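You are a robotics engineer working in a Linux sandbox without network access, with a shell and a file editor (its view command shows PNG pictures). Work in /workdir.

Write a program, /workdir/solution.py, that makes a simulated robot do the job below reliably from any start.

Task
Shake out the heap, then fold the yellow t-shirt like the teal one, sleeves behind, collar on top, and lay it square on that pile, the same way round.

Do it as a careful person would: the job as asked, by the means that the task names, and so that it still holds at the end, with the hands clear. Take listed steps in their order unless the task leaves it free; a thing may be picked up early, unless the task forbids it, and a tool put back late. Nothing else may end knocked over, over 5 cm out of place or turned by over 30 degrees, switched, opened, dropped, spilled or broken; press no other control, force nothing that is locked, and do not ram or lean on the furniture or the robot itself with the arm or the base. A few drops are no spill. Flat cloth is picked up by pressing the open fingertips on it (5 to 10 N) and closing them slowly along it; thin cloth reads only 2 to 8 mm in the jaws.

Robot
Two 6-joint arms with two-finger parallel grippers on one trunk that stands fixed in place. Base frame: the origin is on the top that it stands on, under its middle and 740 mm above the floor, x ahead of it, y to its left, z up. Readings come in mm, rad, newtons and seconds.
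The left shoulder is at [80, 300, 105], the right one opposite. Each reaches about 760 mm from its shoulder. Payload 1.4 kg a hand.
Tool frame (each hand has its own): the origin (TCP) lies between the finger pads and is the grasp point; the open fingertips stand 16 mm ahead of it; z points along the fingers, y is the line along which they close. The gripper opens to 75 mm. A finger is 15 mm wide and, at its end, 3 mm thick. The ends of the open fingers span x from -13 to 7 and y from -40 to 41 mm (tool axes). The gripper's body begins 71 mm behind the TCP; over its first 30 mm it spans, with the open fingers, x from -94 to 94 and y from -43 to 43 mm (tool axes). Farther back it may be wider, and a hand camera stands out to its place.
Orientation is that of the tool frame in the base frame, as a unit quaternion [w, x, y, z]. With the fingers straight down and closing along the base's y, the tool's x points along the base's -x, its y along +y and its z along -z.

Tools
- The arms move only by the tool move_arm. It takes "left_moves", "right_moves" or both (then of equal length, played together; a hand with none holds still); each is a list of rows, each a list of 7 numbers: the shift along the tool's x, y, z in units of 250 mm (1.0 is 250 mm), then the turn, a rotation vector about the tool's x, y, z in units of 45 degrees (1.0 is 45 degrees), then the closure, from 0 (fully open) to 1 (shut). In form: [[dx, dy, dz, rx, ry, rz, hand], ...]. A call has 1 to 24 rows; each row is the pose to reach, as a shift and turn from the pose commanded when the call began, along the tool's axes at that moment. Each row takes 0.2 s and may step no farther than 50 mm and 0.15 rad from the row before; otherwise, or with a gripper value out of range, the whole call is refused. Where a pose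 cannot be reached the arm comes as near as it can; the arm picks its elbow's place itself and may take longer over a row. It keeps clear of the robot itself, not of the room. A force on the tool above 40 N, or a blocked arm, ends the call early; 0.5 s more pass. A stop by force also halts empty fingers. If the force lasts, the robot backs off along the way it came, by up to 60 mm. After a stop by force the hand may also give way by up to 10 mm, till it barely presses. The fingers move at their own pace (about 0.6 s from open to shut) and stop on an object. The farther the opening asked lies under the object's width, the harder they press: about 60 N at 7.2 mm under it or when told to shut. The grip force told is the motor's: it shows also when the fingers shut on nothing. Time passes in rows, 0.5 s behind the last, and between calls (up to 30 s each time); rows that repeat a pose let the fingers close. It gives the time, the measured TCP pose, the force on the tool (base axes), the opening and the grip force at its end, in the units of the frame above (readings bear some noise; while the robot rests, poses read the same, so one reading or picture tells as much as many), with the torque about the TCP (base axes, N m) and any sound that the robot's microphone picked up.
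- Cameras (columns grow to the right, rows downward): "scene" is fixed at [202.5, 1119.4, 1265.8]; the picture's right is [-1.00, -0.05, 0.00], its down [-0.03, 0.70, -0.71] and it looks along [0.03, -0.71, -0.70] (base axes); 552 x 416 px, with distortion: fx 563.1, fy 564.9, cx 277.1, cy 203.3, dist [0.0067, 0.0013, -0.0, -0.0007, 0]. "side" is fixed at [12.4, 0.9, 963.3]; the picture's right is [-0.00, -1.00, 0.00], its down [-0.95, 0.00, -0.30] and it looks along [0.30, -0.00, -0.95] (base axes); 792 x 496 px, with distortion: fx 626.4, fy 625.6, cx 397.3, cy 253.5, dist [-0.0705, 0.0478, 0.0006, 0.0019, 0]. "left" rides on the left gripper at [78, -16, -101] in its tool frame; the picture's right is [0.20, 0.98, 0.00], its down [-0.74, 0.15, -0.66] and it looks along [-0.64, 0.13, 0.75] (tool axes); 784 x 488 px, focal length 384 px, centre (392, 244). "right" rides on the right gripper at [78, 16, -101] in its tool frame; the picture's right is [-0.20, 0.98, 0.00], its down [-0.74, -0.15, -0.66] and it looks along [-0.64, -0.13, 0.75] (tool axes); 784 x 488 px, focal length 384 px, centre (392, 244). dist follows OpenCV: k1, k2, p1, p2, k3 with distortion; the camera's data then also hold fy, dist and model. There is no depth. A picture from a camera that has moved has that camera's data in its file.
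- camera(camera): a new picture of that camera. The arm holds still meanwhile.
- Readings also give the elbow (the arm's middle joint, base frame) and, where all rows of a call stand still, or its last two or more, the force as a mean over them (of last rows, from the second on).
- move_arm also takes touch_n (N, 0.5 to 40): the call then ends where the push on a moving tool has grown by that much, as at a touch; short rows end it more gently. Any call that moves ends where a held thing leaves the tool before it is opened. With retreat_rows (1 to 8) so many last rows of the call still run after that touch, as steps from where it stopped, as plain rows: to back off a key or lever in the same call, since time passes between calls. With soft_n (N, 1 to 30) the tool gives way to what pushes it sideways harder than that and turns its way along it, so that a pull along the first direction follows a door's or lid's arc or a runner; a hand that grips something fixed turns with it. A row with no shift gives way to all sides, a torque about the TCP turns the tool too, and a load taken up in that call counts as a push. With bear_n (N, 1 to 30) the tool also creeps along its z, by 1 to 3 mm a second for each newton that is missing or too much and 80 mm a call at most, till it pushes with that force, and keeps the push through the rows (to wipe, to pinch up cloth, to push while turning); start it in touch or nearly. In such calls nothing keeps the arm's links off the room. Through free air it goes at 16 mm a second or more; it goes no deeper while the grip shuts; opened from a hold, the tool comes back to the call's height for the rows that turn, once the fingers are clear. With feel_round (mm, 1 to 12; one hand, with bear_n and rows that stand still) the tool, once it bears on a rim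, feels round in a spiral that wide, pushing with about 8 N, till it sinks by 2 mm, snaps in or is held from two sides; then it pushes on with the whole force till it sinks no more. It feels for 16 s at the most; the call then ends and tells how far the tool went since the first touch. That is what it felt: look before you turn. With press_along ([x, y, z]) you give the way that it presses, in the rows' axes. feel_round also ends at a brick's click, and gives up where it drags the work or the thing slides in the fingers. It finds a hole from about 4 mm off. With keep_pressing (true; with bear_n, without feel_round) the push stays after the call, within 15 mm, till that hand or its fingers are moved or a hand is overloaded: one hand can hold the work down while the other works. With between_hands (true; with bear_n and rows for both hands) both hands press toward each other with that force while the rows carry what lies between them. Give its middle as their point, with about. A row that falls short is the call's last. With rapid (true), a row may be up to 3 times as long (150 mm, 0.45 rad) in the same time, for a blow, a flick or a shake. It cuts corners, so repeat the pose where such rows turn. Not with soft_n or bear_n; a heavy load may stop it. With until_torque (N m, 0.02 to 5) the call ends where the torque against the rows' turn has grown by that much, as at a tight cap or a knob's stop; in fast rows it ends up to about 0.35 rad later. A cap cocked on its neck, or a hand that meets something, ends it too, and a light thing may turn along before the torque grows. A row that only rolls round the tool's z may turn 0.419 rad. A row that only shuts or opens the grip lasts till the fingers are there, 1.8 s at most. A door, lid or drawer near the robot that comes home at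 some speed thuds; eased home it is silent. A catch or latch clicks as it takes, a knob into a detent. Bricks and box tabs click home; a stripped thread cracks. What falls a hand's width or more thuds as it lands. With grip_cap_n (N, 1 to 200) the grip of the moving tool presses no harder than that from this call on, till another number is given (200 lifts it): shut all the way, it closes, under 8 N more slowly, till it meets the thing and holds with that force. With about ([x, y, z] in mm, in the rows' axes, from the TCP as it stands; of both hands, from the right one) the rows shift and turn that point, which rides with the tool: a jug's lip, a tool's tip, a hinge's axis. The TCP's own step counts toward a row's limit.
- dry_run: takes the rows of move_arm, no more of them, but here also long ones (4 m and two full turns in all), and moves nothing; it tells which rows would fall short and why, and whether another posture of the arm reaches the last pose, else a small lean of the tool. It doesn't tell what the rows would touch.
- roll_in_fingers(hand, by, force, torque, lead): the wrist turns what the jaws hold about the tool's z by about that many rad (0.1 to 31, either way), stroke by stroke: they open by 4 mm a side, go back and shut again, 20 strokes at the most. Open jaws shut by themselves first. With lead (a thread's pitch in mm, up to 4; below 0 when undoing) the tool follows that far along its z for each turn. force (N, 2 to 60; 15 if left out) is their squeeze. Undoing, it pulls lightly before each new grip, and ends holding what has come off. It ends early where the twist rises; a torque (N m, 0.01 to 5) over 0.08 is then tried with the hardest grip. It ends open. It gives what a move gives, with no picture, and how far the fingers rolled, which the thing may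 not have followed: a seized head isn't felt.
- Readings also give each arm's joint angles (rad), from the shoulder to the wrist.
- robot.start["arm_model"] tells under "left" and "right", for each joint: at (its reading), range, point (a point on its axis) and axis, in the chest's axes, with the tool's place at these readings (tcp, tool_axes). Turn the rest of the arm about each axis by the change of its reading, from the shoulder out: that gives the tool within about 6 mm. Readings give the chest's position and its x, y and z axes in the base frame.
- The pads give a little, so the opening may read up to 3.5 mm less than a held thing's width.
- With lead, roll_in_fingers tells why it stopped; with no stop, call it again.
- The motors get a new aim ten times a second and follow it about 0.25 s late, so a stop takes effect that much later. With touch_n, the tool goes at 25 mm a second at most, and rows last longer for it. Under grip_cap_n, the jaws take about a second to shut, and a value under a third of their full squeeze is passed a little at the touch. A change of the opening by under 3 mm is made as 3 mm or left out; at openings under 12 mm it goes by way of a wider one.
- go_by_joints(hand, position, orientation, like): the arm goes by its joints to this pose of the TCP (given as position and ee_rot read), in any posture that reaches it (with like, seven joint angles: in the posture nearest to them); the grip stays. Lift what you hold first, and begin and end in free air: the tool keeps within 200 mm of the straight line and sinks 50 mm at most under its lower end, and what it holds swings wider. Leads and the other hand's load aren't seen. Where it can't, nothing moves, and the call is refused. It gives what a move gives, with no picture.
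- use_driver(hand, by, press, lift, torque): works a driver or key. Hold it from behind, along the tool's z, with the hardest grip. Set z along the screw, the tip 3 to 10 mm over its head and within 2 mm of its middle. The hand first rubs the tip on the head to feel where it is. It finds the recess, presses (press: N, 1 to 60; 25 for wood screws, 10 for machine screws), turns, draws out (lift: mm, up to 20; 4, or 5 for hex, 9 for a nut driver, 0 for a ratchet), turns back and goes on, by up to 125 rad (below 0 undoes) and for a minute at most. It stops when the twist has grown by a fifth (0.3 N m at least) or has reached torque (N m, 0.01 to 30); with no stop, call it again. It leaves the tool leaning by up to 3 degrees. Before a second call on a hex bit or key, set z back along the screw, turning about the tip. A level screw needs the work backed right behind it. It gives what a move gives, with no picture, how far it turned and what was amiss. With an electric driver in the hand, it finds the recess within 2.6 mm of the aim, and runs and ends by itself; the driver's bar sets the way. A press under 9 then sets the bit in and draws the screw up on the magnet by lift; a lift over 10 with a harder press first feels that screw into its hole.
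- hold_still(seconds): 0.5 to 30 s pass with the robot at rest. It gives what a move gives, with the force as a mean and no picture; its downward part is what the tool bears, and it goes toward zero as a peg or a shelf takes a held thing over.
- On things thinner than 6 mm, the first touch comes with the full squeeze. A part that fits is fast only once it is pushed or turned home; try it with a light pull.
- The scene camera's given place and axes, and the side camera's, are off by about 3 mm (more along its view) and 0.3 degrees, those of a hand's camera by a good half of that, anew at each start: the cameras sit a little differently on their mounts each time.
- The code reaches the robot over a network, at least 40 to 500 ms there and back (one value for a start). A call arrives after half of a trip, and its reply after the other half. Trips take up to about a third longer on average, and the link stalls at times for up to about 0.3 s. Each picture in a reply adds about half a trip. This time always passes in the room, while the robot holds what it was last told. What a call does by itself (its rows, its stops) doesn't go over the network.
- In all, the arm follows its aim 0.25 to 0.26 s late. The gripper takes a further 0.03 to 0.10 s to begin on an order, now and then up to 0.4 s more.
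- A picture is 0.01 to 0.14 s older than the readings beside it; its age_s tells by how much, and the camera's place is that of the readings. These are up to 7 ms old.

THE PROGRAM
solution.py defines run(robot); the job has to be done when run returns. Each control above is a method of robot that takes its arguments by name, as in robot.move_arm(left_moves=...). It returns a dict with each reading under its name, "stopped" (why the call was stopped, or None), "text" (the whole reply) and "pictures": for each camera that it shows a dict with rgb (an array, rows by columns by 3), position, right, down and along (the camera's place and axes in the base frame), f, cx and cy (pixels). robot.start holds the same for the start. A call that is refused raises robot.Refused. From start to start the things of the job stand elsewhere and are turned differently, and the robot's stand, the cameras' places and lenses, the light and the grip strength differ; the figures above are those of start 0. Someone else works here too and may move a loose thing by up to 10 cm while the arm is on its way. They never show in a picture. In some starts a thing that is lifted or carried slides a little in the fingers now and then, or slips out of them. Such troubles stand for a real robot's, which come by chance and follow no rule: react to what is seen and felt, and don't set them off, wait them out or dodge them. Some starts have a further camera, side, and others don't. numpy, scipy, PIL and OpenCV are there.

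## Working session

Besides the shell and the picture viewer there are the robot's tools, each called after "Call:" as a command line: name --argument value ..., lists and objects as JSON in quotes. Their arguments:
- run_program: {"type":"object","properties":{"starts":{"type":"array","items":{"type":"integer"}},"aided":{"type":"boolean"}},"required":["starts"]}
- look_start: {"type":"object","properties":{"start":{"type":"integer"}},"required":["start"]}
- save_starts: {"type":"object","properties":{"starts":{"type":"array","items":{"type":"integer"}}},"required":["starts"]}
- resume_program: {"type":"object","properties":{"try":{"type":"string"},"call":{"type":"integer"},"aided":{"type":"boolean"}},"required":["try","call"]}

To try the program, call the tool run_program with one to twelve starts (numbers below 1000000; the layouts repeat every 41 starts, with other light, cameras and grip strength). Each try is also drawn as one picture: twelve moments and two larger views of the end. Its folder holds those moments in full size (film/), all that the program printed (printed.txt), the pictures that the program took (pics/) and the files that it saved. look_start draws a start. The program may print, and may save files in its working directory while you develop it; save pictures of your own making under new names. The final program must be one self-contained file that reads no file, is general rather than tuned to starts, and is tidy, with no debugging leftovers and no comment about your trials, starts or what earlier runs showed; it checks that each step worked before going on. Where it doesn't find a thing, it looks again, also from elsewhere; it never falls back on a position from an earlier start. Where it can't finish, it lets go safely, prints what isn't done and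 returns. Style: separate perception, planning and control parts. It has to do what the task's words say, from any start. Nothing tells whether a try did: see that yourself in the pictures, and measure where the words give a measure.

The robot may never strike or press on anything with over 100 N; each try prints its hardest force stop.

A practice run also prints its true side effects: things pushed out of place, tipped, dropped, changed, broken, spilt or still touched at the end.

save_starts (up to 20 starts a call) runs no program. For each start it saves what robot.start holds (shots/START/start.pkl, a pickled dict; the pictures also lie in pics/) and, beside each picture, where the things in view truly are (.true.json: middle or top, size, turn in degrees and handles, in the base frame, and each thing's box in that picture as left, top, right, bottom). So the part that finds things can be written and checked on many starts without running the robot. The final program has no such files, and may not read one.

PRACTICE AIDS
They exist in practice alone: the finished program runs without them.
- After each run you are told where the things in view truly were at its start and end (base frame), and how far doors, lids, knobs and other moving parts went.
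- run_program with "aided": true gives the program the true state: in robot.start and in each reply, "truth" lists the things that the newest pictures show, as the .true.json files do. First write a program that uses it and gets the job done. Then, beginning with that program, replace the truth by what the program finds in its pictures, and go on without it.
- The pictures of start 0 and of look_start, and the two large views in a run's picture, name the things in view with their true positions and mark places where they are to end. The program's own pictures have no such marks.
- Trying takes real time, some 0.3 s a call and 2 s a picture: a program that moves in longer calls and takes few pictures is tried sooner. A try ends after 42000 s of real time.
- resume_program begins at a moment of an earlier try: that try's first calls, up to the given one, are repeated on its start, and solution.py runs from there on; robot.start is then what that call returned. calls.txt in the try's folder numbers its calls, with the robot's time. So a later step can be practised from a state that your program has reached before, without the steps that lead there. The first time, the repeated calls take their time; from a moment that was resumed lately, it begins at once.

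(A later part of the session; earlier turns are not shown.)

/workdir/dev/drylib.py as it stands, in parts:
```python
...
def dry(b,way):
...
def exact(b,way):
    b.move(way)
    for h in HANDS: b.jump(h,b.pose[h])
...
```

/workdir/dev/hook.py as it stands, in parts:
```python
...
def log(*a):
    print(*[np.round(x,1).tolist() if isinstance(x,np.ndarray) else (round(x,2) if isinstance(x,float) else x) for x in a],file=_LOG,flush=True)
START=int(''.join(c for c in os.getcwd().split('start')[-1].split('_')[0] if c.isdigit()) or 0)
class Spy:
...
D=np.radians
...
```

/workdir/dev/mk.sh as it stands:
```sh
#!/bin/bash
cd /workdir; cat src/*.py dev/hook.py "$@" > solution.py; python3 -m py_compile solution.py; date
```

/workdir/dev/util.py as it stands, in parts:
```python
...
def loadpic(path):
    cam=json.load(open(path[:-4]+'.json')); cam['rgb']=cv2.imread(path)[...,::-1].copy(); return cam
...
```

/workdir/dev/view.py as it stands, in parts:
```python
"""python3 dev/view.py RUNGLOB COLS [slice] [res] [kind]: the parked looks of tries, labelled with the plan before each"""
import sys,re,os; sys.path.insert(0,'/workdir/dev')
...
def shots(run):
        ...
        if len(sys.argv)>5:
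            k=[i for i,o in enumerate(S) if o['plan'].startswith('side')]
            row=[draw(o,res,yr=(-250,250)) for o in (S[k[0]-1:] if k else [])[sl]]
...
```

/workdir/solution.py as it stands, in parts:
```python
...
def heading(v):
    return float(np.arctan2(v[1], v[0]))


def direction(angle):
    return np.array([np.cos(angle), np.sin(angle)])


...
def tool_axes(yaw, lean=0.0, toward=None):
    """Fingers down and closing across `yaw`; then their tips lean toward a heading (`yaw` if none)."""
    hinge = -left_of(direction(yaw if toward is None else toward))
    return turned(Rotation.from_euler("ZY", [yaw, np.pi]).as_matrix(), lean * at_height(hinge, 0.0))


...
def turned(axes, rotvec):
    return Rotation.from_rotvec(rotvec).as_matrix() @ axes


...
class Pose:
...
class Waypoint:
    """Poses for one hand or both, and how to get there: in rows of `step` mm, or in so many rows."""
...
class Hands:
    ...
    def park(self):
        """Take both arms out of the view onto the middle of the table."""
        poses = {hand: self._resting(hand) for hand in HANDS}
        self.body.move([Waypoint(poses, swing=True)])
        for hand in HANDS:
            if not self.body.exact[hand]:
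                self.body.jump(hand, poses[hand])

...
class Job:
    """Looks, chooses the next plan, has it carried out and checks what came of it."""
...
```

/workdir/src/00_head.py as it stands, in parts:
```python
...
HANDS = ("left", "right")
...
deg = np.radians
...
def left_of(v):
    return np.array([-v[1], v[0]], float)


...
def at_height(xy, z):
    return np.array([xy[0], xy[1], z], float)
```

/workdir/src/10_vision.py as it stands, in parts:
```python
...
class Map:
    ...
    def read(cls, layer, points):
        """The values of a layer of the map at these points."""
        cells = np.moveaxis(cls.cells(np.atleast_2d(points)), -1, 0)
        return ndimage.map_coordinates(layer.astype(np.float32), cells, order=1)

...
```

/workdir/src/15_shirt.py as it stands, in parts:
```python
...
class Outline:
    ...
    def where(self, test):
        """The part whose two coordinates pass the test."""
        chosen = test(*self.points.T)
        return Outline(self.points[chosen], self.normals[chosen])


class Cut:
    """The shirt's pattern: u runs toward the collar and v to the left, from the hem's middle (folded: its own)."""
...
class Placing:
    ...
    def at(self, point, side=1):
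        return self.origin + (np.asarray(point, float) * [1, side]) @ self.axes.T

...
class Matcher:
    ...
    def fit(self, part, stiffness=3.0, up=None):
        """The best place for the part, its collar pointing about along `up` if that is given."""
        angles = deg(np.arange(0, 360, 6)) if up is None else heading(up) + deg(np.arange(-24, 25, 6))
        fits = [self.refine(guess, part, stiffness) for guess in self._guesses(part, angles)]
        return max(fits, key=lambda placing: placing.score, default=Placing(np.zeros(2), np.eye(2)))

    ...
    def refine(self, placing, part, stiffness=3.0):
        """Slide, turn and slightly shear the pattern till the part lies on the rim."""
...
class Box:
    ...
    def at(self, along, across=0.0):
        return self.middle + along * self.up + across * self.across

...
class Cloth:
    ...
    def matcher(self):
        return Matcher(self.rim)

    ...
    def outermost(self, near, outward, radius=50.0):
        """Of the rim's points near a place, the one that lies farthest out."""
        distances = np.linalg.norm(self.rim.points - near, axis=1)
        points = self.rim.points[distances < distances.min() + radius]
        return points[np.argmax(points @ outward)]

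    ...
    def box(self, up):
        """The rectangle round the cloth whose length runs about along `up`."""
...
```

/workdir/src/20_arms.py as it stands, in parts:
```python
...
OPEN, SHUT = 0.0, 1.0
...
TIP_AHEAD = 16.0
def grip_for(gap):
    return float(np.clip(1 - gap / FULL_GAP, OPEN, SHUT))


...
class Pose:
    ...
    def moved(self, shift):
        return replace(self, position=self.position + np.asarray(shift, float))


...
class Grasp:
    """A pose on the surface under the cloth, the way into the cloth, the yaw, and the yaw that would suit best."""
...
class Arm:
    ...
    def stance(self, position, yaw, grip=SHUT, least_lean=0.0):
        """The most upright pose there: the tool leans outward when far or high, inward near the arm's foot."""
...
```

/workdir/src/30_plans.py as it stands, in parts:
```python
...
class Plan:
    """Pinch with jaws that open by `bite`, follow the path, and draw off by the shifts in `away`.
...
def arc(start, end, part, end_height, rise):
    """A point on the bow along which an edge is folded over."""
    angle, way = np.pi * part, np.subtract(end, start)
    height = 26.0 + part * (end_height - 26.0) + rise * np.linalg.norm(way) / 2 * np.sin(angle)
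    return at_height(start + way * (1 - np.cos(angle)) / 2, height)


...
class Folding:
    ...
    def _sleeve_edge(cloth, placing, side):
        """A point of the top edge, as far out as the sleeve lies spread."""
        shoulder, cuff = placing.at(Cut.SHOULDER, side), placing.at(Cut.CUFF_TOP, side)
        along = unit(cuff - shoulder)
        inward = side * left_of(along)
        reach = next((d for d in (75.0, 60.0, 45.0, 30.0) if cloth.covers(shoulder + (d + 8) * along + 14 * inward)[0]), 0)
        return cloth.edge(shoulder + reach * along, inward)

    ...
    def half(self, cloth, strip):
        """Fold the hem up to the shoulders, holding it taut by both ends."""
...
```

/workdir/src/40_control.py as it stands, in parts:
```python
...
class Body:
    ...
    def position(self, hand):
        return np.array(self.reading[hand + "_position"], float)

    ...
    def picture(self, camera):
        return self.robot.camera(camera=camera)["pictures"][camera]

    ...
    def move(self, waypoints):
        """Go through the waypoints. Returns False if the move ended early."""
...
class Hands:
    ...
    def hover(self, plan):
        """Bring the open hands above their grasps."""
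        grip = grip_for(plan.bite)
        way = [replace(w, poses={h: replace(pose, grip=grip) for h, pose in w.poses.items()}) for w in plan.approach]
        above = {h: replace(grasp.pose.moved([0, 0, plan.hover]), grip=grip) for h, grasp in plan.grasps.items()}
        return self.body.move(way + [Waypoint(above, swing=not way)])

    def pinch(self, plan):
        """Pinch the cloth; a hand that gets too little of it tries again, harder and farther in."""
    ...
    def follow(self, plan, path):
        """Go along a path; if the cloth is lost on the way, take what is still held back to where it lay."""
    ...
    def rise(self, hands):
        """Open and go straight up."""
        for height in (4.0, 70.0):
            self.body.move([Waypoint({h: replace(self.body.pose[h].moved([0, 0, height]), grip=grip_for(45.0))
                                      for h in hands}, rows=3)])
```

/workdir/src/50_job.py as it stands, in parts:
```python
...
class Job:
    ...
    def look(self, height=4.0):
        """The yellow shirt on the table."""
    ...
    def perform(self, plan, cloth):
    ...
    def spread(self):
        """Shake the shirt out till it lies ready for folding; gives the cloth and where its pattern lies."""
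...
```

View /workdir/tmp/a.png

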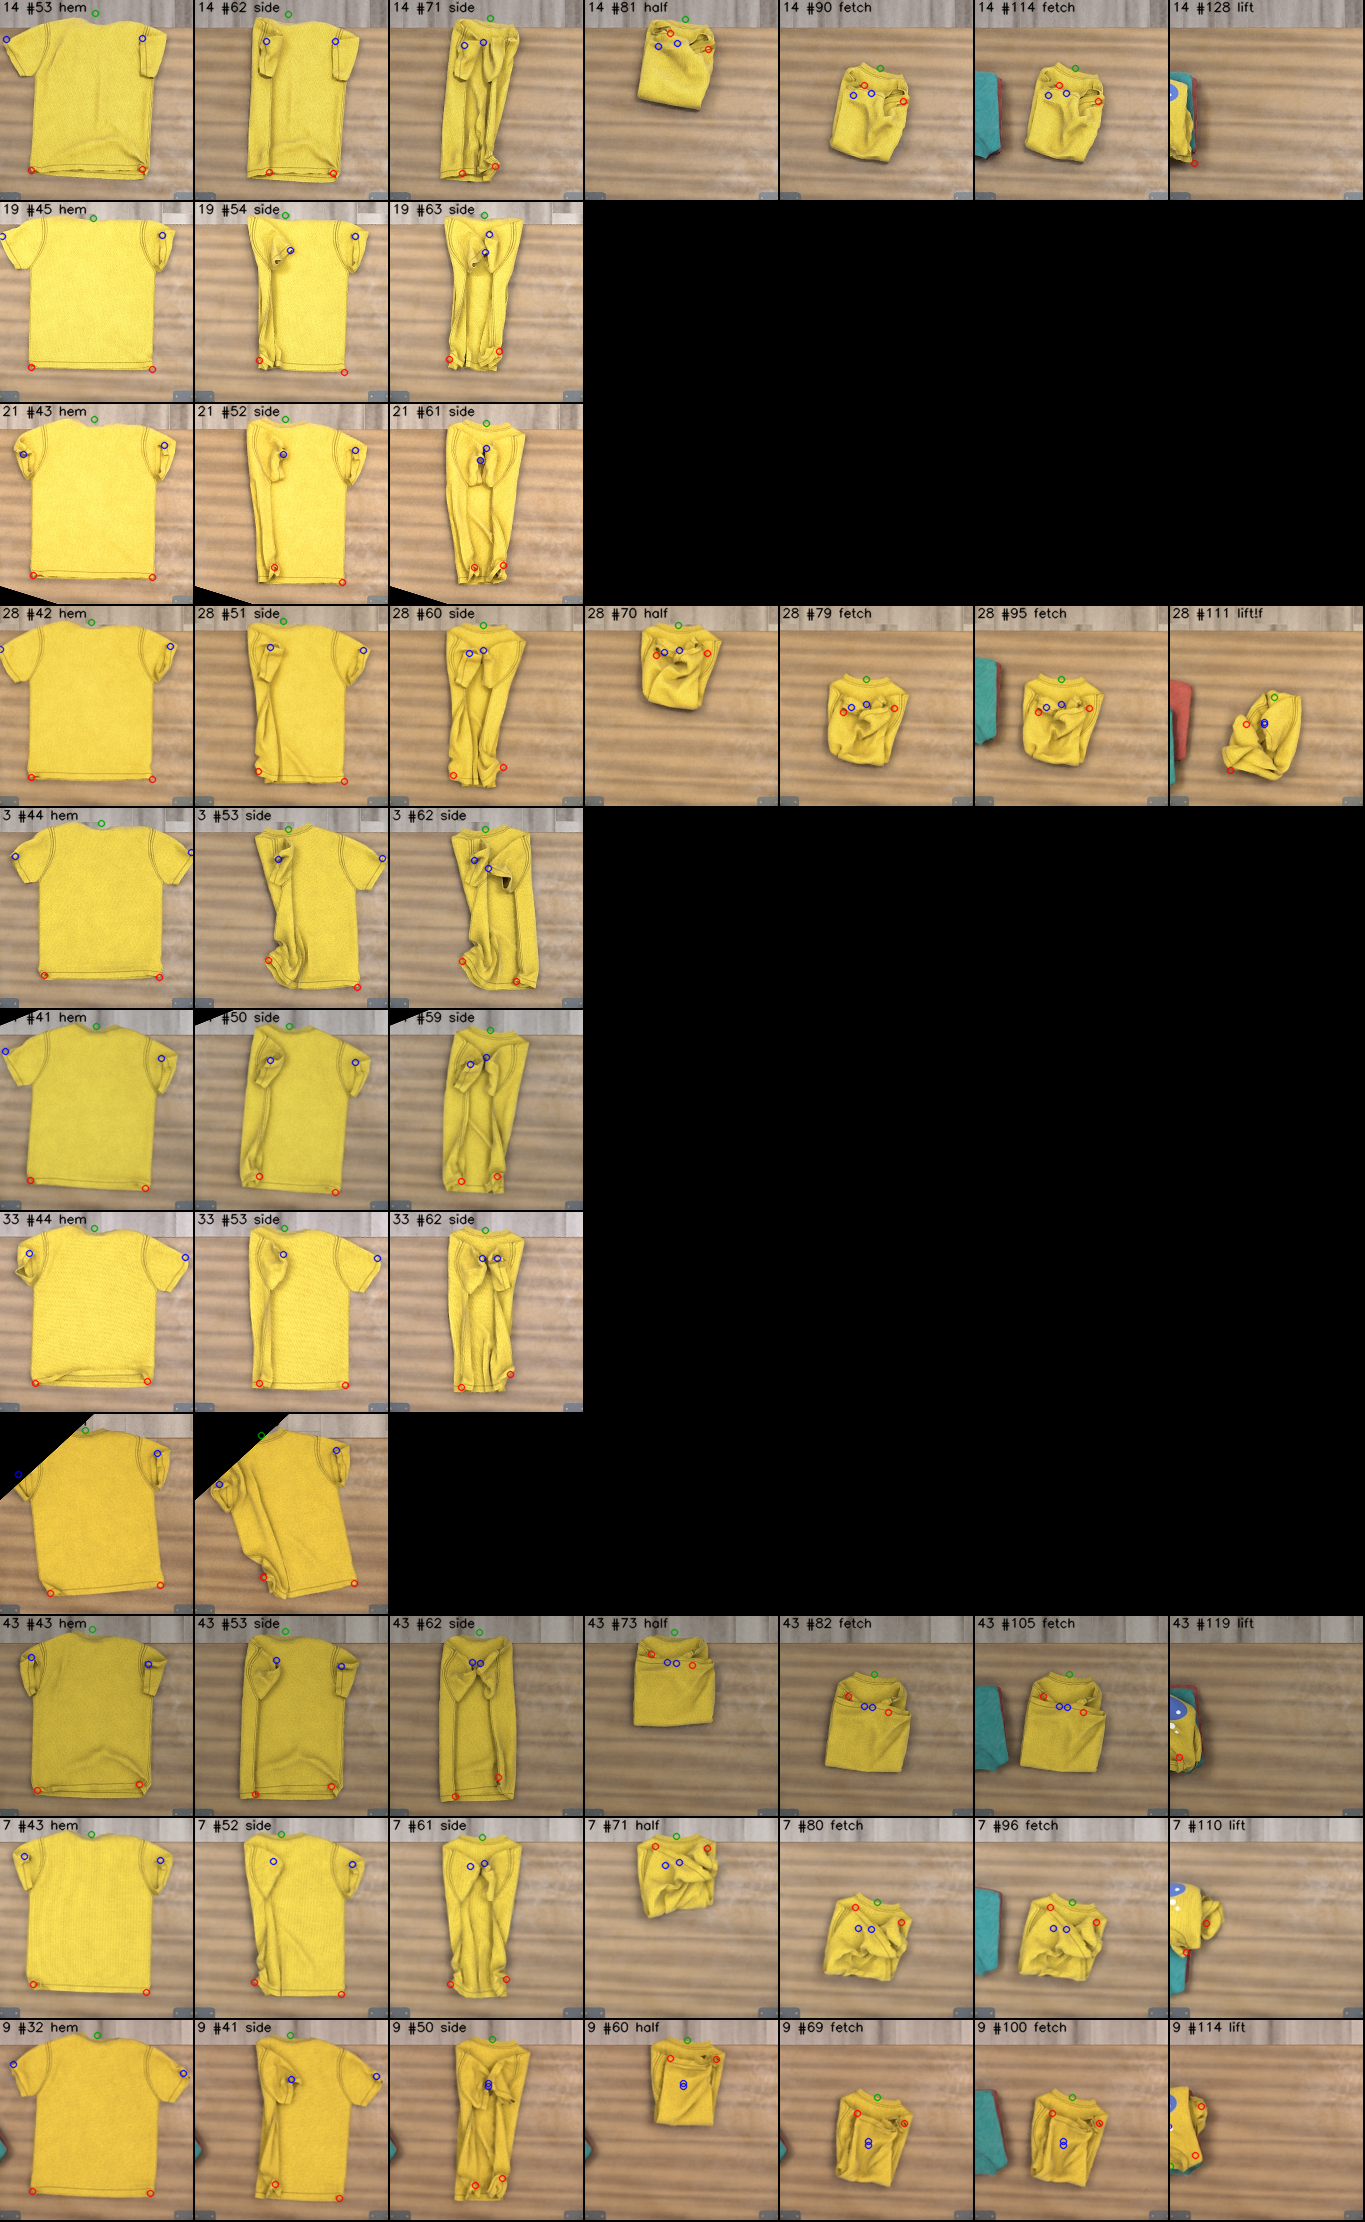

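```bash
cd /workdir && cat dev/drylib.py; ls dev; cat dev/fake.py; cat dev/util.py; grep -n "PLAN side" -A9 runs/045_start19/log.txt | cut -c1-230
```

```text
import re
def fake_cloth(poly):
    c=Cloth.__new__(Cloth); m=np.zeros(Map.SHAPE,np.uint8); cv2.fillPoly(m,[np.round(Map.cells(poly))[:,::-1].astype(np.int32)],1)
    c.mask=m>0; c.seen=np.ones(Map.SHAPE,bool); c.points=Map.points(np.argwhere(c.mask)); return c
def dry(b,way):
    rows=[]; now=dict(b.pose)
    hs=[h for h in HANDS if any(h in w.poses for w in way)]
    for w in way:
        now={h:b.arms[h].nearest(w.poses.get(h,now[h]))[1] for h in hs}; rows.append(now)
    t=b.robot._r.dry_run(**b._moves(rows[:24]))['text']
    m=re.search(r'(left|right) hand would fall short: row ([\d, ]+) \(row \d+: (.*?); short by ([\d.]+)',t)
    bad=[h[0]+str(i+1) for i,w in enumerate(way) for h,p in w.poses.items() if b.arms[h].nearest(p)[2][0]>2 or b.arms[h].nearest(p)[2][1]>0.06]
    return (f"{m[1][0]}{m[2].replace(' ','')}{'A' if 'other' in m[3] else 'B' if 'body' in m[3] else 'R'}{float(m[4]):.0f}" if m else 'ok')+('*'+bad[0] if bad else '')
def whole(H,plan):
    p=H._pinch_way(plan,list(plan.grasps),0)
    above=Waypoint({h:g.pose.moved([0,0,plan.hover]) for h,g in plan.grasps.items()})
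    last=plan.path[-1].poses
    rel=[Waypoint({h:last[h].moved(at_height(np.asarray(plan.away[h]),z)) for h in last}) for z in (4,75)]
    return [above,p[2],p[5],p[-1]]+plan.path[1::2]+rel+plan.retreat
def exact(b,way):
    b.move(way)
    for h in HANDS: b.jump(h,b.pose[h])
def rot(a): return np.array([direction(D(a)),left_of(direction(D(a)))]).T
brief.sh
ctl0.py
data.py
drylib.py
e1.py
e10.py
e11.py
e12.py
e13.py
e14.py
e15.py
e16.py
e17.py
e18.py
e19.py
e2.py
e20.py
e21.py
e22.py
e23.py
e24.py
e25.py
e26.py
e3.py
e4.py
e5.py
e6.py
e7.py
e8.py
e9.py
fake.py
hook.py
kin.py
lib.py
mk.sh
piles.py
prim.py
show.py
steps.py
util.py
v1.py
view.py
"""a kinematic stand-in for the robot, to catch plain errors before a run"""
import sys,os,pickle,json,glob,copy,numpy as np
from scipy.spatial.transform import Rotation as Rot
class Fake:
    class Refused(Exception): pass
    def __init__(s,n,run=None,k=None):
        s.start=pickle.load(open(f'/workdir/shots/{n}/start.pkl','rb'))
        s.start['truth']=json.load(open(f'/workdir/shots/{n}/pics/000_side.true.json'))['things']
        s.st=copy.deepcopy(s.start); s.pics=dict(s.start['pictures'])
        if run:
            sys.path.insert(0,'/workdir/dev'); from show import looks,loadpic
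            f,T=[x for x in looks(glob.glob(f'/workdir/runs/{run}_start{n}*')[0]) if x[1]['n']==int(k)][0]; s.pics['side']=loadpic(f)
            for t in s.start['truth']+s.st['truth']:
                if 'yellow' in t['name']: t.update(own_corners=T['own'],neck=T['neck'])
    def out(s): return dict(s.st,text='',stopped=None)
    def camera(s,camera): return dict(s.out(),pictures={camera:s.pics[camera]})
    def dry_run(s,**kw): return dict(text='all rows are reached',stopped=None)
    def hold_still(s,seconds): s.st['time']+=seconds; return s.out()
    def go_by_joints(s,hand,position,orientation,like=None):
        s.st[hand+'_position']=list(position); s.st[hand+'_ee_rot']=list(orientation); s.st['time']+=2; return s.out()
    def move_arm(s,rapid=False,**kw):
        for h in ('left','right'):
            if h+'_moves' not in kw: continue
            m=np.array(kw[h+'_moves']); assert len(m)<=24
            q=s.st[h+'_ee_rot']; R=Rot.from_quat([*q[1:],q[0]]); k=3 if rapid else 1
            mm=np.r_[np.zeros((1,7)),m]
            assert np.linalg.norm(np.diff(mm[:,:3],axis=0),axis=1).max()*250<=50*k
            rr=Rot.from_rotvec(mm[:,3:6]*np.pi/4); assert (rr[:-1].inv()*rr[1:]).magnitude().max()<=0.15*k
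            if np.linalg.norm(np.diff(mm[:,3:6],axis=0),axis=1).max()*np.pi/4>0.15*k: print('rotvec step',np.linalg.norm(np.diff(mm[:,3:6],axis=0),axis=1).max()*np.pi/4)
            s.st[h+'_position']=(np.array(s.st[h+'_position'])+R.apply(m[-1,:3]*250)).tolist()
            q=(R*rr[-1]).as_quat(); s.st[h+'_ee_rot']=[q[3],*q[:3]]; s.st[h+'_finger_gap']=round(max(75*(1-m[-1,6]),4),1); s.st[h+'_finger_force']=50.*(m[-1,6]>.95)
        s.st['time']=round(s.st['time']+0.7+0.2*len(m),1)
        return s.out()
if __name__=='__main__':
    n=int(sys.argv[1]); d=f'/workdir/tmp/fake_start{n}'; os.makedirs(d,exist_ok=True); os.chdir(d)
    if os.path.exists('log.txt'): os.remove('log.txt')
    sys.path.insert(0,'/workdir'); import solution
    if os.environ.get('NOPRINT'): solution.Cloth.shows_print=lambda s: False
    if os.environ.get('STEPS'): solution.Job.SPREADING_STEPS=int(os.environ['STEPS'])
    if os.environ.get('EXEC'): exec(os.environ['EXEC'],solution.__dict__)
    solution.run(Fake(n,*sys.argv[2:])); print(open('log.txt').read() if os.path.exists('log.txt') else '')
import numpy as np, cv2, pickle, json, glob
def project(cam, P):
    P=np.asarray(P,float)-np.asarray(cam['position'],float)
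    z=P@np.asarray(cam['along'],float); x=P@np.asarray(cam['right'],float)/z; y=P@np.asarray(cam['down'],float)/z
    if 'dist' in cam:
        k1,k2,p1,p2,k3=cam['dist']; r2=x*x+y*y
        g=1+k1*r2+k2*r2*r2+k3*r2**3
        x,y=x*g+2*p1*x*y+p2*(r2+2*x*x), y*g+p1*(r2+2*y*y)+2*p2*x*y
    u=cam['f']*x+cam['cx']; v=cam.get('fy',cam['f'])*y+cam['cy']
    u=np.where(z>1,u,-1e4)
    return np.stack([u,v],-1)
def ortho(cam,z=0,xr=(-150,650),yr=(-600,850),res=1.0,grid=False):
    xs=np.arange(xr[1],xr[0],-res); ys=np.arange(yr[1],yr[0],-res)
    X,Y=np.meshgrid(xs,ys,indexing='ij')
    uv=project(cam,np.stack([X,Y,np.full_like(X,z)],-1)).astype(np.float32)
    im=cv2.remap(cam['rgb'],uv[...,0],uv[...,1],cv2.INTER_CUBIC)
    if grid:
        im=im.copy()
        for x in range(-200,1000,100):
            r=int((xr[1]-x)/res)
            if 0<=r<im.shape[0]:
                im[r,::4]=(0,0,255); cv2.putText(im,str(x),(2,r),0,0.4,(255,0,0),1)
        for y in range(-1000,1000,100):
            c=int((yr[1]-y)/res)
            if 0<=c<im.shape[1]:
                im[::4,c]=(0,0,255); cv2.putText(im,str(y),(c,12),0,0.4,(255,0,0),1)
    return im
def loadpic(path):
    cam=json.load(open(path[:-4]+'.json')); cam['rgb']=cv2.imread(path)[...,::-1].copy(); return cam
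def start(s): return pickle.load(open(f'/workdir/shots/{s}/start.pkl','rb'))
def save(name,im): cv2.imwrite(name,np.ascontiguousarray(im[...,::-1]))
def tile(ims,n):
    h=max(i.shape[0] for i in ims); w=max(i.shape[1] for i in ims)
    ims=[cv2.copyMakeBorder(i,0,h-i.shape[0]+2,0,w-i.shape[1]+2,0) for i in ims]
    while len(ims)%n: ims.append(np.zeros_like(ims[0]))
    return np.vstack([np.hstack(ims[i:i+n]) for i in range(0,len(ims),n)])
def truth(s,name):
    for cam in ('side','scene'):
        for t in json.load(open(f'/workdir/shots/{s}/pics/000_{cam}.true.json'))['things']:
            if name in t['name']: return t
78:PLAN side True {'left': ([514.0, 205.0], -36, 13), 'right': ([174.0, 157.0], 63, 28)}
79-#48 t=None cam side open=0.94 top=24.0 own=[[155, -147, 5], [160, 169, 12], [501, 244, 13], [503, -172, 20]] neck=[547, 6, -39]
80-#49 t=132.5 real 36 move_arm n=13 | l [500, 190, 28] gap 2.5/21 F [-5, 1, -1] | r [190, 156, 28] gap 2.8/52 F [0, 1, 0] 
81-pinch True [2.5, 2.8]
82-#50 t=137.5 real 86 move_arm n=20 | l [495, 42, 32] gap 2.5/21 F [5, -3, 2] | r [195, 82, 38] gap 2.5/53 F [1, 3, 2] 
83-follow True [2.5, 2.5]
84-#51 t=140.0 real 41 move_arm n=7 | l [494, 14, 102] gap 31.7/0 F [-4, 3, -3] | r [190, 43, 100] gap 32.0/0 F [0, -2, -2] 
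85-#52 t=143.6 real 12 move_arm n=11 | l [505, 234, 126] gap 40.7/0 F [3, -2, 1] | r [200, -49, 127] gap 40.9/0 F [1, 0, 0] 
86-#53 t=147.3 real 3 move_arm n=14 | l [194, 541, 230] gap 40.7/0 F [1, 1, 1] | r [191, -541, 227] gap 40.9/0 F [0, 1, -2] 
87-#54 t=None cam side open=0.67 top=53.0 own=[[148, -139, 4], [179, 82, 22], [465, 3, 22], [500, -167, 20]] neck=[554, 14, -34]
--
92:PLAN side True {'right': ([509.0, -184.0], 32, 13), 'left': ([168.0, -125.0], -66, 28)}
93-#57 t=None cam side open=0.67 top=53.0 own=[[148, -139, 4], [179, 82, 22], [465, 3, 22], [500, -167, 20]] neck=[554, 14, -34]
94-#58 t=158.3 real 39 move_arm n=13 | l [187, -132, 35] gap 2.1/52 F [0, -2, 2] | r [496, -168, 29] gap 3.0/36 F [-3, -1, 0] 
95-pinch True [3.0, 2.1]
96-#59 t=163.6 real 88 move_arm n=20 | l [196, -34, 39] gap 1.8/52 F [1, -1, 3] | r [503, -26, 39] gap 2.8/35 F [-6, -4, -3] 
97-follow True [2.8, 1.8]
98-#60 t=166.0 real 37 move_arm n=7 | l [192, -2, 101] gap 31.1/0 F [-1, 0, -2] | r [506, 3, 97] gap 31.7/0 F [0, 1, 0] 
99-#61 t=169.7 real 6 move_arm n=11 | l [200, 49, 126] gap 40.0/0 F [0, 0, -1] | r [494, -214, 124] gap 40.7/0 F [4, 1, 1] 
100-#62 t=173.6 real 3 move_arm n=14 | l [192, 545, 226] gap 40.0/0 F [0, 0, -1] | r [189, -543, 231] gap 40.7/0 F [2, -2, 2] 
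101-#63 t=None cam side open=0.43 top=51.0 own=[[202, -34, 32], [180, 95, 21], [458, 1, 22], [505, -8, 14]] neck=[555, 5, -27]
```

```bash
cd /workdir && cat > dev/e27.py <<'EOF'
def run(robot):
    robot=Spy(robot); J=Job(robot); b=J.body
    J.hands.park()
    def pose(side,pos,skew,tilt,back,flip):
        inward=direction(-side*(np.pi/2-D(skew)))
        yaw=side*D(skew)-side*np.pi*flip
        axes=tool_axes(yaw,D(tilt),heading(inward))
        return Pose(np.array(pos,float),turned(axes,D(back)*np.array([0,1.0,0])),0.5)
    exact(b,[Waypoint({'left':pose(1,(200,170,130),0,0,0,0)},swing=True)])
    for x in (135,155,175):
      for y,z,tilts in ((160,20,(12,)),(185,20,(12,)),(100,70,(-10,-25)),(40,30,(0,-20,-35,-50)),(10,30,(0,-20,-35)),(-20,30,(0,-20))):
        for tilt in tilts:
            out=[]
            for skew in ((0,20,40) if tilt>0 else (0,-20,-40)):
                for back in (0,15,30):
                    out.append(dry(b,[Waypoint({'left':pose(1,(x,y,z),skew,tilt,back,0)})]))
            log(x,y,tilt,' '.join(o.replace('l1','') for o in out))
EOF
cat src/*.py dev/hook.py dev/drylib.py dev/e27.py > solution.py; python3 -m py_compile solution.py
```

```text
(no output)
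```

Call:
run_program --starts '[3]'

```text
start 3: the program ran to its end; ended at 100 s after 357 calls; force stops 0; side effects: none; picture: runs/046_start3/film.png
truly, at the start (base frame, mm): yellow t-shirt middle [333.0, -221.0, 32.0], its own corners (two of the hem, then the upper outer ends) [[254.0, -225.0, 1.0], [326.0, -216.0, 1.0], [382.0, -319.0, 1.0], [278.0, -144.0, 1.0]], the middle of its top edge [417.0, -243.0, 5.0], 20% lying open; folded teal t-shirt middle [259.0, 434.0, 31.0], turned 96.0 degrees; folded red t-shirt middle [259.0, 427.0, 10.0], turned 94.0 degrees
truly, at the end (base frame, mm): yellow t-shirt middle [333.0, -221.0, 32.0], its own corners (two of the hem, then the upper outer ends) [[254.0, -225.0, 1.0], [326.0, -216.0, 1.0], [382.0, -319.0, 1.0], [278.0, -144.0, 1.0]], the middle of its top edge [417.0, -243.0, 5.0], 20% lying open; folded teal t-shirt middle [259.0, 434.0, 31.0], turned 96.0 degrees; folded red t-shirt middle [259.0, 427.0, 10.0], turned 94.0 degrees
```

```bash
cd /workdir && grep -v '^#' runs/046_start3/log.txt
```

```text
135 160 12 ok ok ok ok ok ok ok ok ok
135 185 12 ok ok ok ok ok ok B6 ok ok
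135 100 -10 ok ok ok ok ok ok ok ok ok
135 100 -25 ok ok ok* ok ok ok ok ok ok
135 40 0 ok ok ok ok ok ok ok ok ok
135 40 -20 ok ok ok ok ok ok ok ok ok
135 40 -35 ok* ok* ok* B8 ok ok* ok ok ok
135 40 -50 ok* ok* ok* B20* ok* ok* B10* ok* ok*
135 10 0 ok ok ok ok ok ok ok ok ok
135 10 -20 ok ok ok ok ok ok ok ok ok
135 10 -35 ok* ok* ok* ok* ok* ok* B18 ok ok
135 -20 0 ok ok ok ok ok ok ok ok ok
135 -20 -20 ok ok ok* ok ok ok ok ok ok
155 160 12 ok ok ok ok ok ok ok ok ok
155 185 12 ok ok ok ok ok ok ok ok ok
155 100 -10 ok ok ok ok ok ok ok ok ok
155 100 -25 ok ok ok* ok ok ok ok ok ok
155 40 0 ok ok ok ok ok ok ok ok ok
155 40 -20 ok ok ok ok ok ok ok ok ok
155 40 -35 ok* ok* ok* ok ok ok* ok ok ok
155 40 -50 ok* ok* ok* B7* ok* ok* B5* ok* ok*
155 10 0 ok ok ok ok ok ok ok ok ok
155 10 -20 ok ok ok* ok ok ok ok ok ok
155 10 -35 ok* ok* ok* ok* ok* ok* ok ok ok
155 -20 0 ok ok ok ok ok ok ok ok ok
155 -20 -20 ok ok ok* ok ok ok* ok ok ok
175 160 12 ok ok ok ok ok ok ok ok ok
175 185 12 ok ok ok ok ok ok ok ok ok
175 100 -10 ok ok ok ok ok ok ok ok ok
175 100 -25 ok ok ok* ok ok ok* ok ok ok
175 40 0 ok ok ok ok ok ok ok ok ok
175 40 -20 ok ok ok ok ok ok ok ok ok
175 40 -35 ok* ok* ok* ok ok ok* ok ok ok
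175 40 -50 ok* ok* ok* ok* ok* ok* ok* ok ok*
175 10 0 ok ok ok ok ok ok ok ok ok
175 10 -20 ok ok ok* ok ok ok ok ok ok
175 10 -35 ok* ok* ok* ok* ok* ok* ok ok ok
175 -20 0 ok ok ok ok ok ok ok ok ok
175 -20 -20 ok ok ok* ok ok ok* ok ok ok
```

```bash
cd /workdir && cat > dev/e28.py <<'EOF'
def tip_pose(tip,up,side,tilt,grip=SHUT,back=0.0):
    """jaws across the side seam; tilt>0 points the tips inward"""
    axes=tool_axes(heading(up),D(tilt),heading(-side*left_of(up)))
    axes=turned(axes,D(back)*at_height(left_of(up),0))
    return Pose(np.asarray(tip,float)-TIP_AHEAD*axes[:,2],axes,grip)
def corner_plan(F,cloth,placing,side,hand,tab=24.0,out=14.0,t0=10.0,t1=-22.0,line=90.0,slack=14.0,inset=24.0):
    outward,up=side*placing.across,placing.up
    corner=cloth.outermost(placing.at(Cut.HEM_CORNER,side),outward-up,30.0)
    edge=cloth.edge(corner+inset*up,-outward)
    start=edge-tab*outward; bite=tab+out
    flap=(start-placing.at((25.0,0.0)))@outward-line
    end=start-(2*flap-slack)*outward
    g=tip_pose(at_height(start+bite/2*outward,0),up,side,t0); g.position[2]=0
    path=[Waypoint({hand:tip_pose(arc(start,end,p,30.0,0.8)-[0,0,16],up,side,t0+(t1-t0)*p)}) for p in np.linspace(0.1,1,10)]
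    rel=[Waypoint({hand:tip_pose(at_height(end-d*outward,z+gap/2*abs(np.sin(D(t1)))),up,side,t1,grip_for(gap))},rows=n) for d,z,gap,n in ((4,10,16,1),(8,7,18,1),(50,7,18,4),(56,35,24,1),(56,80,30,1))]
    return Plan('corner',{hand:Grasp(g,-outward)},path,{},bite,bite/2,hover=70.0,retreat=rel)
def sleeve_plan(F,cloth,placing,side,line=92.0,slack=26.0):
    far=HANDS[::side][0]; bite,outward,up=46.0,side*placing.across,heading(placing.up)
    inward=direction(up-side*deg(125)); edge=F._sleeve_edge(cloth,placing,side)
    start=edge+(bite-10)*inward; flap=(start-placing.at((350.0,0.0)))@outward-line
    end=start-(2*flap-slack)*outward
    grasp=F.arms[far].grasp(start-bite/2*inward,inward,[(end,side*deg(65))],deg(8))
    path=[Waypoint({far:F.arms[far].stance(arc(start,end,p,34.0,0.8),grasp.yaw+p*side*deg(65))}) for p in np.linspace(0.1,1,10)]
    last=path[-1].poses[far]
    rel=[Waypoint({far:replace(last.moved(at_height(-d*outward,z)),grip=grip_for(gap))},rows=n) for d,z,gap,n in ((3,0,16,1),(6,0,16,1),(28,4,16,3),(28,30,24,1),(28,75,32,1))]
    return Plan('sleeve',{far:grasp},path,{},bite,bite/2,hover=70.0,retreat=rel)
def merge(a,b):
    j=lambda x,y:[replace(v,poses={**v.poses,**w.poses}) for v,w in zip(x,y)]
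    return replace(a,name='side',grasps={**a.grasps,**b.grasps},path=j(a.path,b.path),retreat=j(a.retreat,b.retreat))
def do(J,plan,pics=()):
    H,b=J.hands,J.body
    if not H.hover(plan): return False
    if not H.pinch(plan): H.rise(plan.grasps); return False
    for h in pics: b.picture(h)
    H.follow(plan,plan.path)
    for h in pics: b.picture(h)
    b.move(plan.retreat)
    for h in pics: b.picture(h)
def side_fold(J,cloth,placing,side,mode,pics=True,**kw):
    F=J.folding; own,over=HANDS[::side]
    if mode=='both':
        plan=merge(corner_plan(F,cloth,placing,side,over,**{**dict(t0=-10,t1=-40,tab=28,out=14),**kw}),sleeve_plan(F,cloth,placing,side))
        waiting=Pose(np.array([200.0,-side*50.0,130.0]),tool_axes(side*deg(25),deg(20),side*deg(70)),grip_for(40.0))
        clear=F.arms[own].stance(at_height(plan.grasps[own].pose.position[:2]+50.0*side*placing.across,130.0),0.0,grip_for(40.0))
        plan.approach=[Waypoint({over:waiting,own:clear},swing=True)]
        do(J,plan,[over]*pics); J.body.move(plan.approach)
    else:
        steps=[lambda c:do(J,corner_plan(F,c,placing,side,own,**kw),[own]*pics),lambda c:do(J,sleeve_plan(F,c,placing,side))]
        if mode=='sleeve': steps.reverse()
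        steps[0](cloth); cloth=J.look(); steps[1](cloth)
    cloth=J.look()
    return cloth,cloth.matcher.refine(placing,Cut.BODY.where(lambda u,v:(v<70)&(side*v<70)))
MODES=('both','corner')
def run(robot):
    robot=Spy(robot); J=Job(robot)
    try:
        cloth=J.look(); placing=cloth.matcher.fit(Cut.BODY)
        for side,mode in zip((1,-1),MODES): cloth,placing=side_fold(J,cloth,placing,side,mode)
    except Exception: log(traceback.format_exc())
EOF
dev/mk.sh dev/e28.py; python3 dev/fake.py 25 036 26 | cut -c1-170 | head -50
```

```text
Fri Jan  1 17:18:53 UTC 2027
#1 t=2.5 real 0 move_arm n=9 | l [190, 540, 230] gap 74.9/0 F [-1, 0, 0] | r [190, -540, 230] gap 74.9/0 F [1, 0, 0]  
#2 t=4.5 real 0 go_by_joints n=0 | l [190, 540, 230] gap 74.9/0 F [-1, 0, 0]  
#3 t=6.5 real 0 go_by_joints n=0 | r [190, -540, 230] gap 74.9/0 F [1, 0, 0]  
#4 t=6.5 cam side open=0.2 top=111.0 own=[[352, -58, 23], [376, 56, 21], [338, 18, 20], [333, 14, 18]] neck=[405, -8, 2]
LOOK
fit BODY 0.31 [367.0, 98.2] -105
Traceback (most recent call last):
  File "/workdir/solution.py", line 1612, in run
    for side,mode in zip((1,-1),MODES): cloth,placing=side_fold(J,cloth,placing,side,mode)
                                                      ~~~~~~~~~^^^^^^^^^^^^^^^^^^^^^^^^^^^
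  File "/workdir/solution.py", line 1596, in side_fold
    plan=merge(corner_plan(F,cloth,placing,side,over,**{**dict(t0=-10,t1=-40,tab=28,out=14),**kw}),sleeve_plan(F,cloth,placing,side))
                                                                                                   ~~~~~~~~~~~^^^^^^^^^^^^^^^^^^^^^^
  File "/workdir/solution.py", line 1577, in sleeve_plan
    path=[Waypoint({far:F.arms[far].stance(arc(start,end,p,34.0,0.8),grasp.yaw+p*side*deg(65))}) for p in np.linspace(0.1,1,10)]
                                                                     ^^^^^^^^^
AttributeError: 'NoneType' object has no attribute 'yaw'
```

```bash
cd /workdir && python3 - <<'EOF'
s=open('dev/fake.py').read()
old=s[s.index("            sys.path.insert(0,'/workdir/dev'); from show"):s.index("            for t in s.start['truth']+")]
new="""            sys.path.insert(0,'/workdir/dev'); from view import shots,loadpic
            T=[x for x in shots(glob.glob(f'/workdir/runs/{run}')[0]) if x['n']==int(k)][0]; s.pics['side']=loadpic(T['f'])
"""
open('dev/fake.py','w').write(s.replace(old,new))
EOF
python3 dev/fake.py 19 045_start19 45 | cut -c1-170 | head -60; sed -n 43,47p runs/045_start19/calls.txt | cut -c1-150; cat dev/e14.py; ls shots | tr '\n' ' '
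```

```text
#1 t=2.5 real 0 move_arm n=9 | l [190, 540, 230] gap 75.0/0 F [-1, 1, 0] | r [190, -540, 230] gap 75.0/0 F [0, -1, 1]  
#2 t=4.5 real 0 go_by_joints n=0 | l [190, 540, 230] gap 75.0/0 F [-1, 1, 0]  
#3 t=6.5 real 0 go_by_joints n=0 | r [190, -540, 230] gap 75.0/0 F [0, -1, 1]  
#4 t=6.5 cam side open=0.2 top=111.0 own=[[155, -147, 5], [160, 169, 12], [501, 244, 13], [503, -172, 20]] neck=[547, 6, -39]
LOOK
fit BODY 0.81 [157.1, 16.4] -1
#5 t=10.8 real 0 move_arm n=18 | l [514, 205, 70] gap 42.0/0 F [-1, 1, 0] | r [186, 167, 70] gap 42.0/0 F [0, -1, 1]  
PLAN side True {'right': ([186.0, 167.0], -1, 10), 'left': ([514.0, 205.0], -36, 13)}
#6 t=14.1 real 0 move_arm n=13 | l [501, 188, 26] gap 4/50 F [-1, 1, 0] | r [186, 146, 24] gap 4/50 F [0, -1, 1]  
pinch True [4, 4]
#7 t=14.1 cam right open=0.2 top=111.0 own=[[155, -147, 5], [160, 169, 12], [501, 244, 13], [503, -172, 20]] neck=[547, 6, -39]
#8 t=17.4 real 0 move_arm n=13 | l [496, 39, 34] gap 4/50 F [-1, 1, 0] | r [183, 66, 26] gap 4/50 F [0, -1, 1]  
follow True [4, 4]
#9 t=17.4 cam right open=0.2 top=111.0 own=[[155, -147, 5], [160, 169, 12], [501, 244, 13], [503, -172, 20]] neck=[547, 6, -39]
#10 t=19.7 real 0 move_arm n=8 | l [496, 11, 109] gap 32.0/0 F [-1, 1, 0] | r [182, 10, 102] gap 30.0/0 F [0, -1, 1]  
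#11 t=19.7 cam right open=0.2 top=111.0 own=[[155, -147, 5], [160, 169, 12], [501, 244, 13], [503, -172, 20]] neck=[547, 6, -39]
#12 t=21.6 real 0 move_arm n=6 | l [515, 255, 130] gap 40.0/0 F [-1, 1, 0] | r [200, -50, 130] gap 40.0/0 F [0, -1, 1]  
#13 t=24.9 real 0 move_arm n=13 | l [190, 540, 230] gap 40.0/0 F [-1, 1, 0] | r [190, -540, 230] gap 40.0/0 F [0, -1, 1]  
#14 t=24.9 cam side open=0.2 top=111.0 own=[[155, -147, 5], [160, 169, 12], [501, 244, 13], [503, -172, 20]] neck=[547, 6, -39]
LOOK
profile [156.5, 16.5] -2 [(161, -160), (161, -160), (163, -160), (237, -198), (184, -197)]
#15 t=28.0 real 0 move_arm n=12 | r [184, -141, 70] gap 38.0/0 F [0, -1, 1]  
PLAN corner True {'right': ([184.0, -141.0], -2, 10)}
#16 t=31.3 real 0 move_arm n=13 | r [184, -122, 32] gap 4/50 F [0, -1, 1]  
pinch True [4]
#17 t=31.3 cam right open=0.2 top=111.0 own=[[155, -147, 5], [160, 169, 12], [501, 244, 13], [503, -172, 20]] neck=[547, 6, -39]
#18 t=34.0 real 0 move_arm n=10 | r [187, -38, 29] gap 4/50 F [0, -1, 1]  
follow True [4]
#19 t=34.0 cam right open=0.2 top=111.0 own=[[155, -147, 5], [160, 169, 12], [501, 244, 13], [503, -172, 20]] neck=[547, 6, -39]
#20 t=36.3 real 0 move_arm n=8 | r [189, 18, 100] gap 30.0/0 F [0, -1, 1]  
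#21 t=36.3 cam right open=0.2 top=111.0 own=[[155, -147, 5], [160, 169, 12], [501, 244, 13], [503, -172, 20]] neck=[547, 6, -39]
#22 t=40.4 real 0 move_arm n=17 | l [190, 540, 230] gap 40.0/0 F [-1, 1, 0] | r [190, -540, 230] gap 30.0/0 F [0, -1, 1]  
#23 t=40.4 cam side open=0.2 top=111.0 own=[[155, -147, 5], [160, 169, 12], [501, 244, 13], [503, -172, 20]] neck=[547, 6, -39]
LOOK
#24 t=43.9 real 0 move_arm n=14 | r [513, -189, 70] gap 46.0/0 F [0, -1, 1]  
PLAN sleeve True {'right': ([513.0, -189.0], 32, 13)}
#25 t=47.2 real 0 move_arm n=13 | r [500, -169, 26] gap 4/50 F [0, -1, 1]  
pinch True [4]
#26 t=50.7 real 0 move_arm n=14 | r [504, -30, 34] gap 4/50 F [0, -1, 1]  
follow True [4]
#27 t=52.8 real 0 move_arm n=7 | r [505, -2, 109] gap 32.0/0 F [0, -1, 1]  
#28 t=57.3 real 0 move_arm n=19 | l [190, 540, 230] gap 40.0/0 F [-1, 1, 0] | r [190, -540, 230] gap 32.0/0 F [0, -1, 1]  
#29 t=57.3 cam side open=0.2 top=111.0 own=[[155, -147, 5], [160, 169, 12], [501, 244, 13], [503, -172, 20]] neck=[547, 6, -39]
LOOK
profile [156.7, 31.4] -3 [(146, -175), (148, -173), (151, -172), (228, -209), (171, -211)]

43 118.3 s move_arm
44 121.4 s move_arm
45 121.8 s camera
46 126.6 s move_arm
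47 128.3 s move_arm
Job.ATTEMPTS=1; Job.SPREADING_STEPS=1
Job.lies_ready=staticmethod(lambda c,p: True)
PICS.update(['half','lift'])
0 1 10 1000 1001 1002 1003 11 12 123 123456 13 14 15 16 17 18 19 2 20 21 22 23 24 25 26 27 28 29 3 30 31 31337 32 33 34 35 36 37 38 39 4 40 41 42 424242 43 5 5004 5005 6 654321 7 77777 77778 8 82 9 999998 999999 
```

```bash
cd /workdir && for r in runs/045_*; do echo $r $(grep -B3 -m1 "PLAN side" $r/log.txt | grep -c xx) $(awk '/PLAN side/{exit} /fit BODY/{l=$0} END{print l}' $r/log.txt) $(awk '/PLAN side/{exit} /cam side/{l=$0} END{print l}' $r/log.txt | sed 's/.*own=//') ; done; awk '/PLAN hem/{f=1} f{print} /PLAN side/{exit}' runs/045_start21/log.txt | cut -c1-170 | tail -22
```

```text
runs/045_start14 0 fit BODY 0.84 [130.4, 20.6] -3 [[149, -121, 8], [146, 168, 13], [487, 234, 13], [491, -121, 17]] neck=[554, 1, -27]
runs/045_start19 0 fit BODY 0.81 [157.1, 16.4] -1 [[155, -147, 5], [160, 169, 12], [501, 244, 13], [503, -172, 20]] neck=[547, 6, -39]
runs/045_start21 0 fit BODY 0.83 [136.8, 10.6] -1 [[139, -146, 11], [143, 162, 14], [459, 188, 14], [481, -178, 21]] neck=[550, 4, -21]
runs/045_start28 0 fit BODY 0.83 [138.6, 18.2] -1 [[140, -146, 3], [143, 169, 13], [477, 252, 9], [486, -194, 22]] neck=[547, 13, -25]
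runs/045_start3 0 fit BODY 0.81 [146.8, -9.3] 0 [[149, -165, 14], [154, 134, 10], [465, 209, 14], [474, -248, 19]] neck=[549, -15, -26]
runs/045_start31 0 fit BODY 0.93 [129.2, 22.5] -4 [[125, -127, 10], [148, 172, 18], [481, 237, 12], [464, -171, 21]] neck=[547, 0, -18]
runs/045_start33 0 fit BODY 0.82 [137.9, 12.1] -2 [[150, -133, 10], [143, 158, 12], [481, 174, 22], [472, -231, 14]] neck=[548, 5, -24]
runs/045_start38 0 fit BODY 0.83 [126.2, -14.6] 6 [[145, -167, 11], [124, 120, 10], [434, 203, 18], [488, -159, 21]] neck=[546, 28, -11]
runs/045_start43 0 fit BODY 0.91 [119.6, 15.6] -1 [[153, -113, 9], [137, 152, 13], [482, 167, 29], [465, -137, 24]] neck=[554, 9, -17]
runs/045_start5 0 fit BODY 0.42 [312.9, 96.2] -114 [[216, 167, 22], [416, -15, 17], [273, -317, 8], [434, 23, 7]] neck=[328, -212, 2]
runs/045_start7 0 fit BODY 0.83 [139.8, 23.1] -2 [[137, -131, 10], [157, 162, 10], [491, 187, 18], [480, -167, 20]] neck=[548, 12, -25]
runs/045_start9 0 fit BODY 0.89 [133.1, 9.9] -3 [[138, -140, 11], [145, 165, 13], [474, 214, 13], [452, -226, 11]] neck=[549, -3, -20]
PLAN hem True {'left': ([465.0, 119.0], -43, 0), 'right': ([478.0, -176.0], 47, 0)}
#36 t=None cam side open=0.74 top=40.0 own=[[492, -190, 2], [472, 129, 12], [191, 179, 9], [190, -264, 27]] neck=[250, -42, 30]
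#37 t=86.6 real 35 move_arm n=13 | l [463, 112, 29] gap 3.4/23 F [-7, 2, -1] | r [476, -172, 31] gap 3.1/16 F [-5, -1, 0] 
pinch True [3.4, 3.1]
#38 t=92.1 real 75 move_arm n=24 | l [574, 146, 220] gap 3.1/22 F [-6, 2, -5] | r [573, -144, 219] gap 2.7/13 F [-6, -2, -3] 
#39 t=95.3 real 44 move_arm n=13 | l [161, 141, 27] gap 3.1/22 F [1, -3, 0] | r [162, -141, 28] gap 2.8/14 F [2, 2, 1] 
follow True [3.1, 2.8]
#40 t=97.3 real 26 move_arm n=7 | l [139, 165, 97] gap 32.2/0 F [1, 2, -2] | r [139, -166, 96] gap 32.1/0 F [0, -1, -2] 
#41 t=100.7 real 3 move_arm n=14 | l [276, 332, 172] gap 32.2/0 F [-1, -1, -3] | r [276, -331, 171] gap 32.1/0 F [-2, 0, -2] 
#42 t=103.5 real 2 move_arm n=11 | l [188, 536, 228] gap 32.2/0 F [0, -1, -1] | r [188, -536, 227] gap 32.1/0 F [0, 1, 0] 
#43 t=None cam side open=0.94 top=31.0 own=[[139, -146, 11], [143, 162, 14], [459, 188, 14], [481, -178, 21]] neck=[550, 4, -21]
LOOK
fit BODY 0.83 [136.8, 10.6] -1
#44 t=107.7 real 3 move_arm n=16 | l [481, 218, 110] gap 45.2/0 F [-2, 1, 0] | r [180, 24, 106] gap 47.0/0 F [-1, -2, 0] 
#45 t=108.8 real 1 move_arm n=3 | l [489, 198, 74] gap 45.2/0 F [-1, 0, -1] | r [154, 145, 71] gap 47.0/0 F [0, -4, -1] 
PLAN side True {'left': ([488.0, 195.0], -36, 8), 'right': ([152.0, 151.0], 63, 28)}
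```

```bash
cd /workdir && python3 - <<'EOF'
s=open('dev/e28.py').read()
s=s[:s.index("MODES=")]+'''Job.SPREADING_STEPS=8
def run(robot):
    robot=Spy(robot); J=Job(robot); mode=('both','corner','sleeve')[START%3]
    try:
        cloth,placing=J.spread()
        for side in (1,-1): cloth,placing=side_fold(J,cloth,placing,side,mode)
        strip=cloth.box(placing.up)
        J.perform(J.folding.half(cloth,strip),cloth); J.look(12.0).box(strip.up)
    except Exception: log(traceback.format_exc())
'''
open('dev/e28.py','w').write(s)
s=open('dev/view.py').read()
s=s.replace("if o['plan'].startswith('side')]","if o['plan'].startswith(('side','corner','sleeve'))]")
open('dev/view.py','w').write(s)
EOF
dev/mk.sh dev/e28.py; EXEC="Job.lies_ready=staticmethod(lambda c,p: True)" python3 dev/fake.py 19 045_start19 45 | cut -c1-170 | grep -v '^#'
```

```text
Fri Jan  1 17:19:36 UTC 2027
LOOK
fit BODY 0.81 [157.1, 16.4] -1
PLAN corner True {'left': ([186.0, 175.0], -1, 10)}
pinch True [4]
follow True [4]
LOOK
PLAN sleeve True {'left': ([514.0, 205.0], -36, 13)}
pinch True [4]
follow True [4]
LOOK
profile [156.5, 16.5] -2 [(161, -160), (161, -160), (163, -160), (237, -198), (184, -197)]
PLAN corner True {'right': ([184.0, -141.0], -2, 10)}
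pinch True [4]
follow True [4]
LOOK
PLAN sleeve True {'right': ([513.0, -189.0], 32, 13)}
pinch True [4]
follow True [4]
LOOK
profile [156.7, 31.4] -3 [(146, -175), (148, -173), (151, -172), (228, -209), (171, -211)]
box mid [354.0, 3.0] up -0 L 396 W 347 over 77
PLAN half True {'left': ([171.0, 170.0], -102, 28), 'right': ([127.0, -204.0], 102, 28)}
pinch True [4, 4]
follow True [4, 4]
LOOK
box mid [352.0, 3.0] up -0 L 393 W 344 over 76
```

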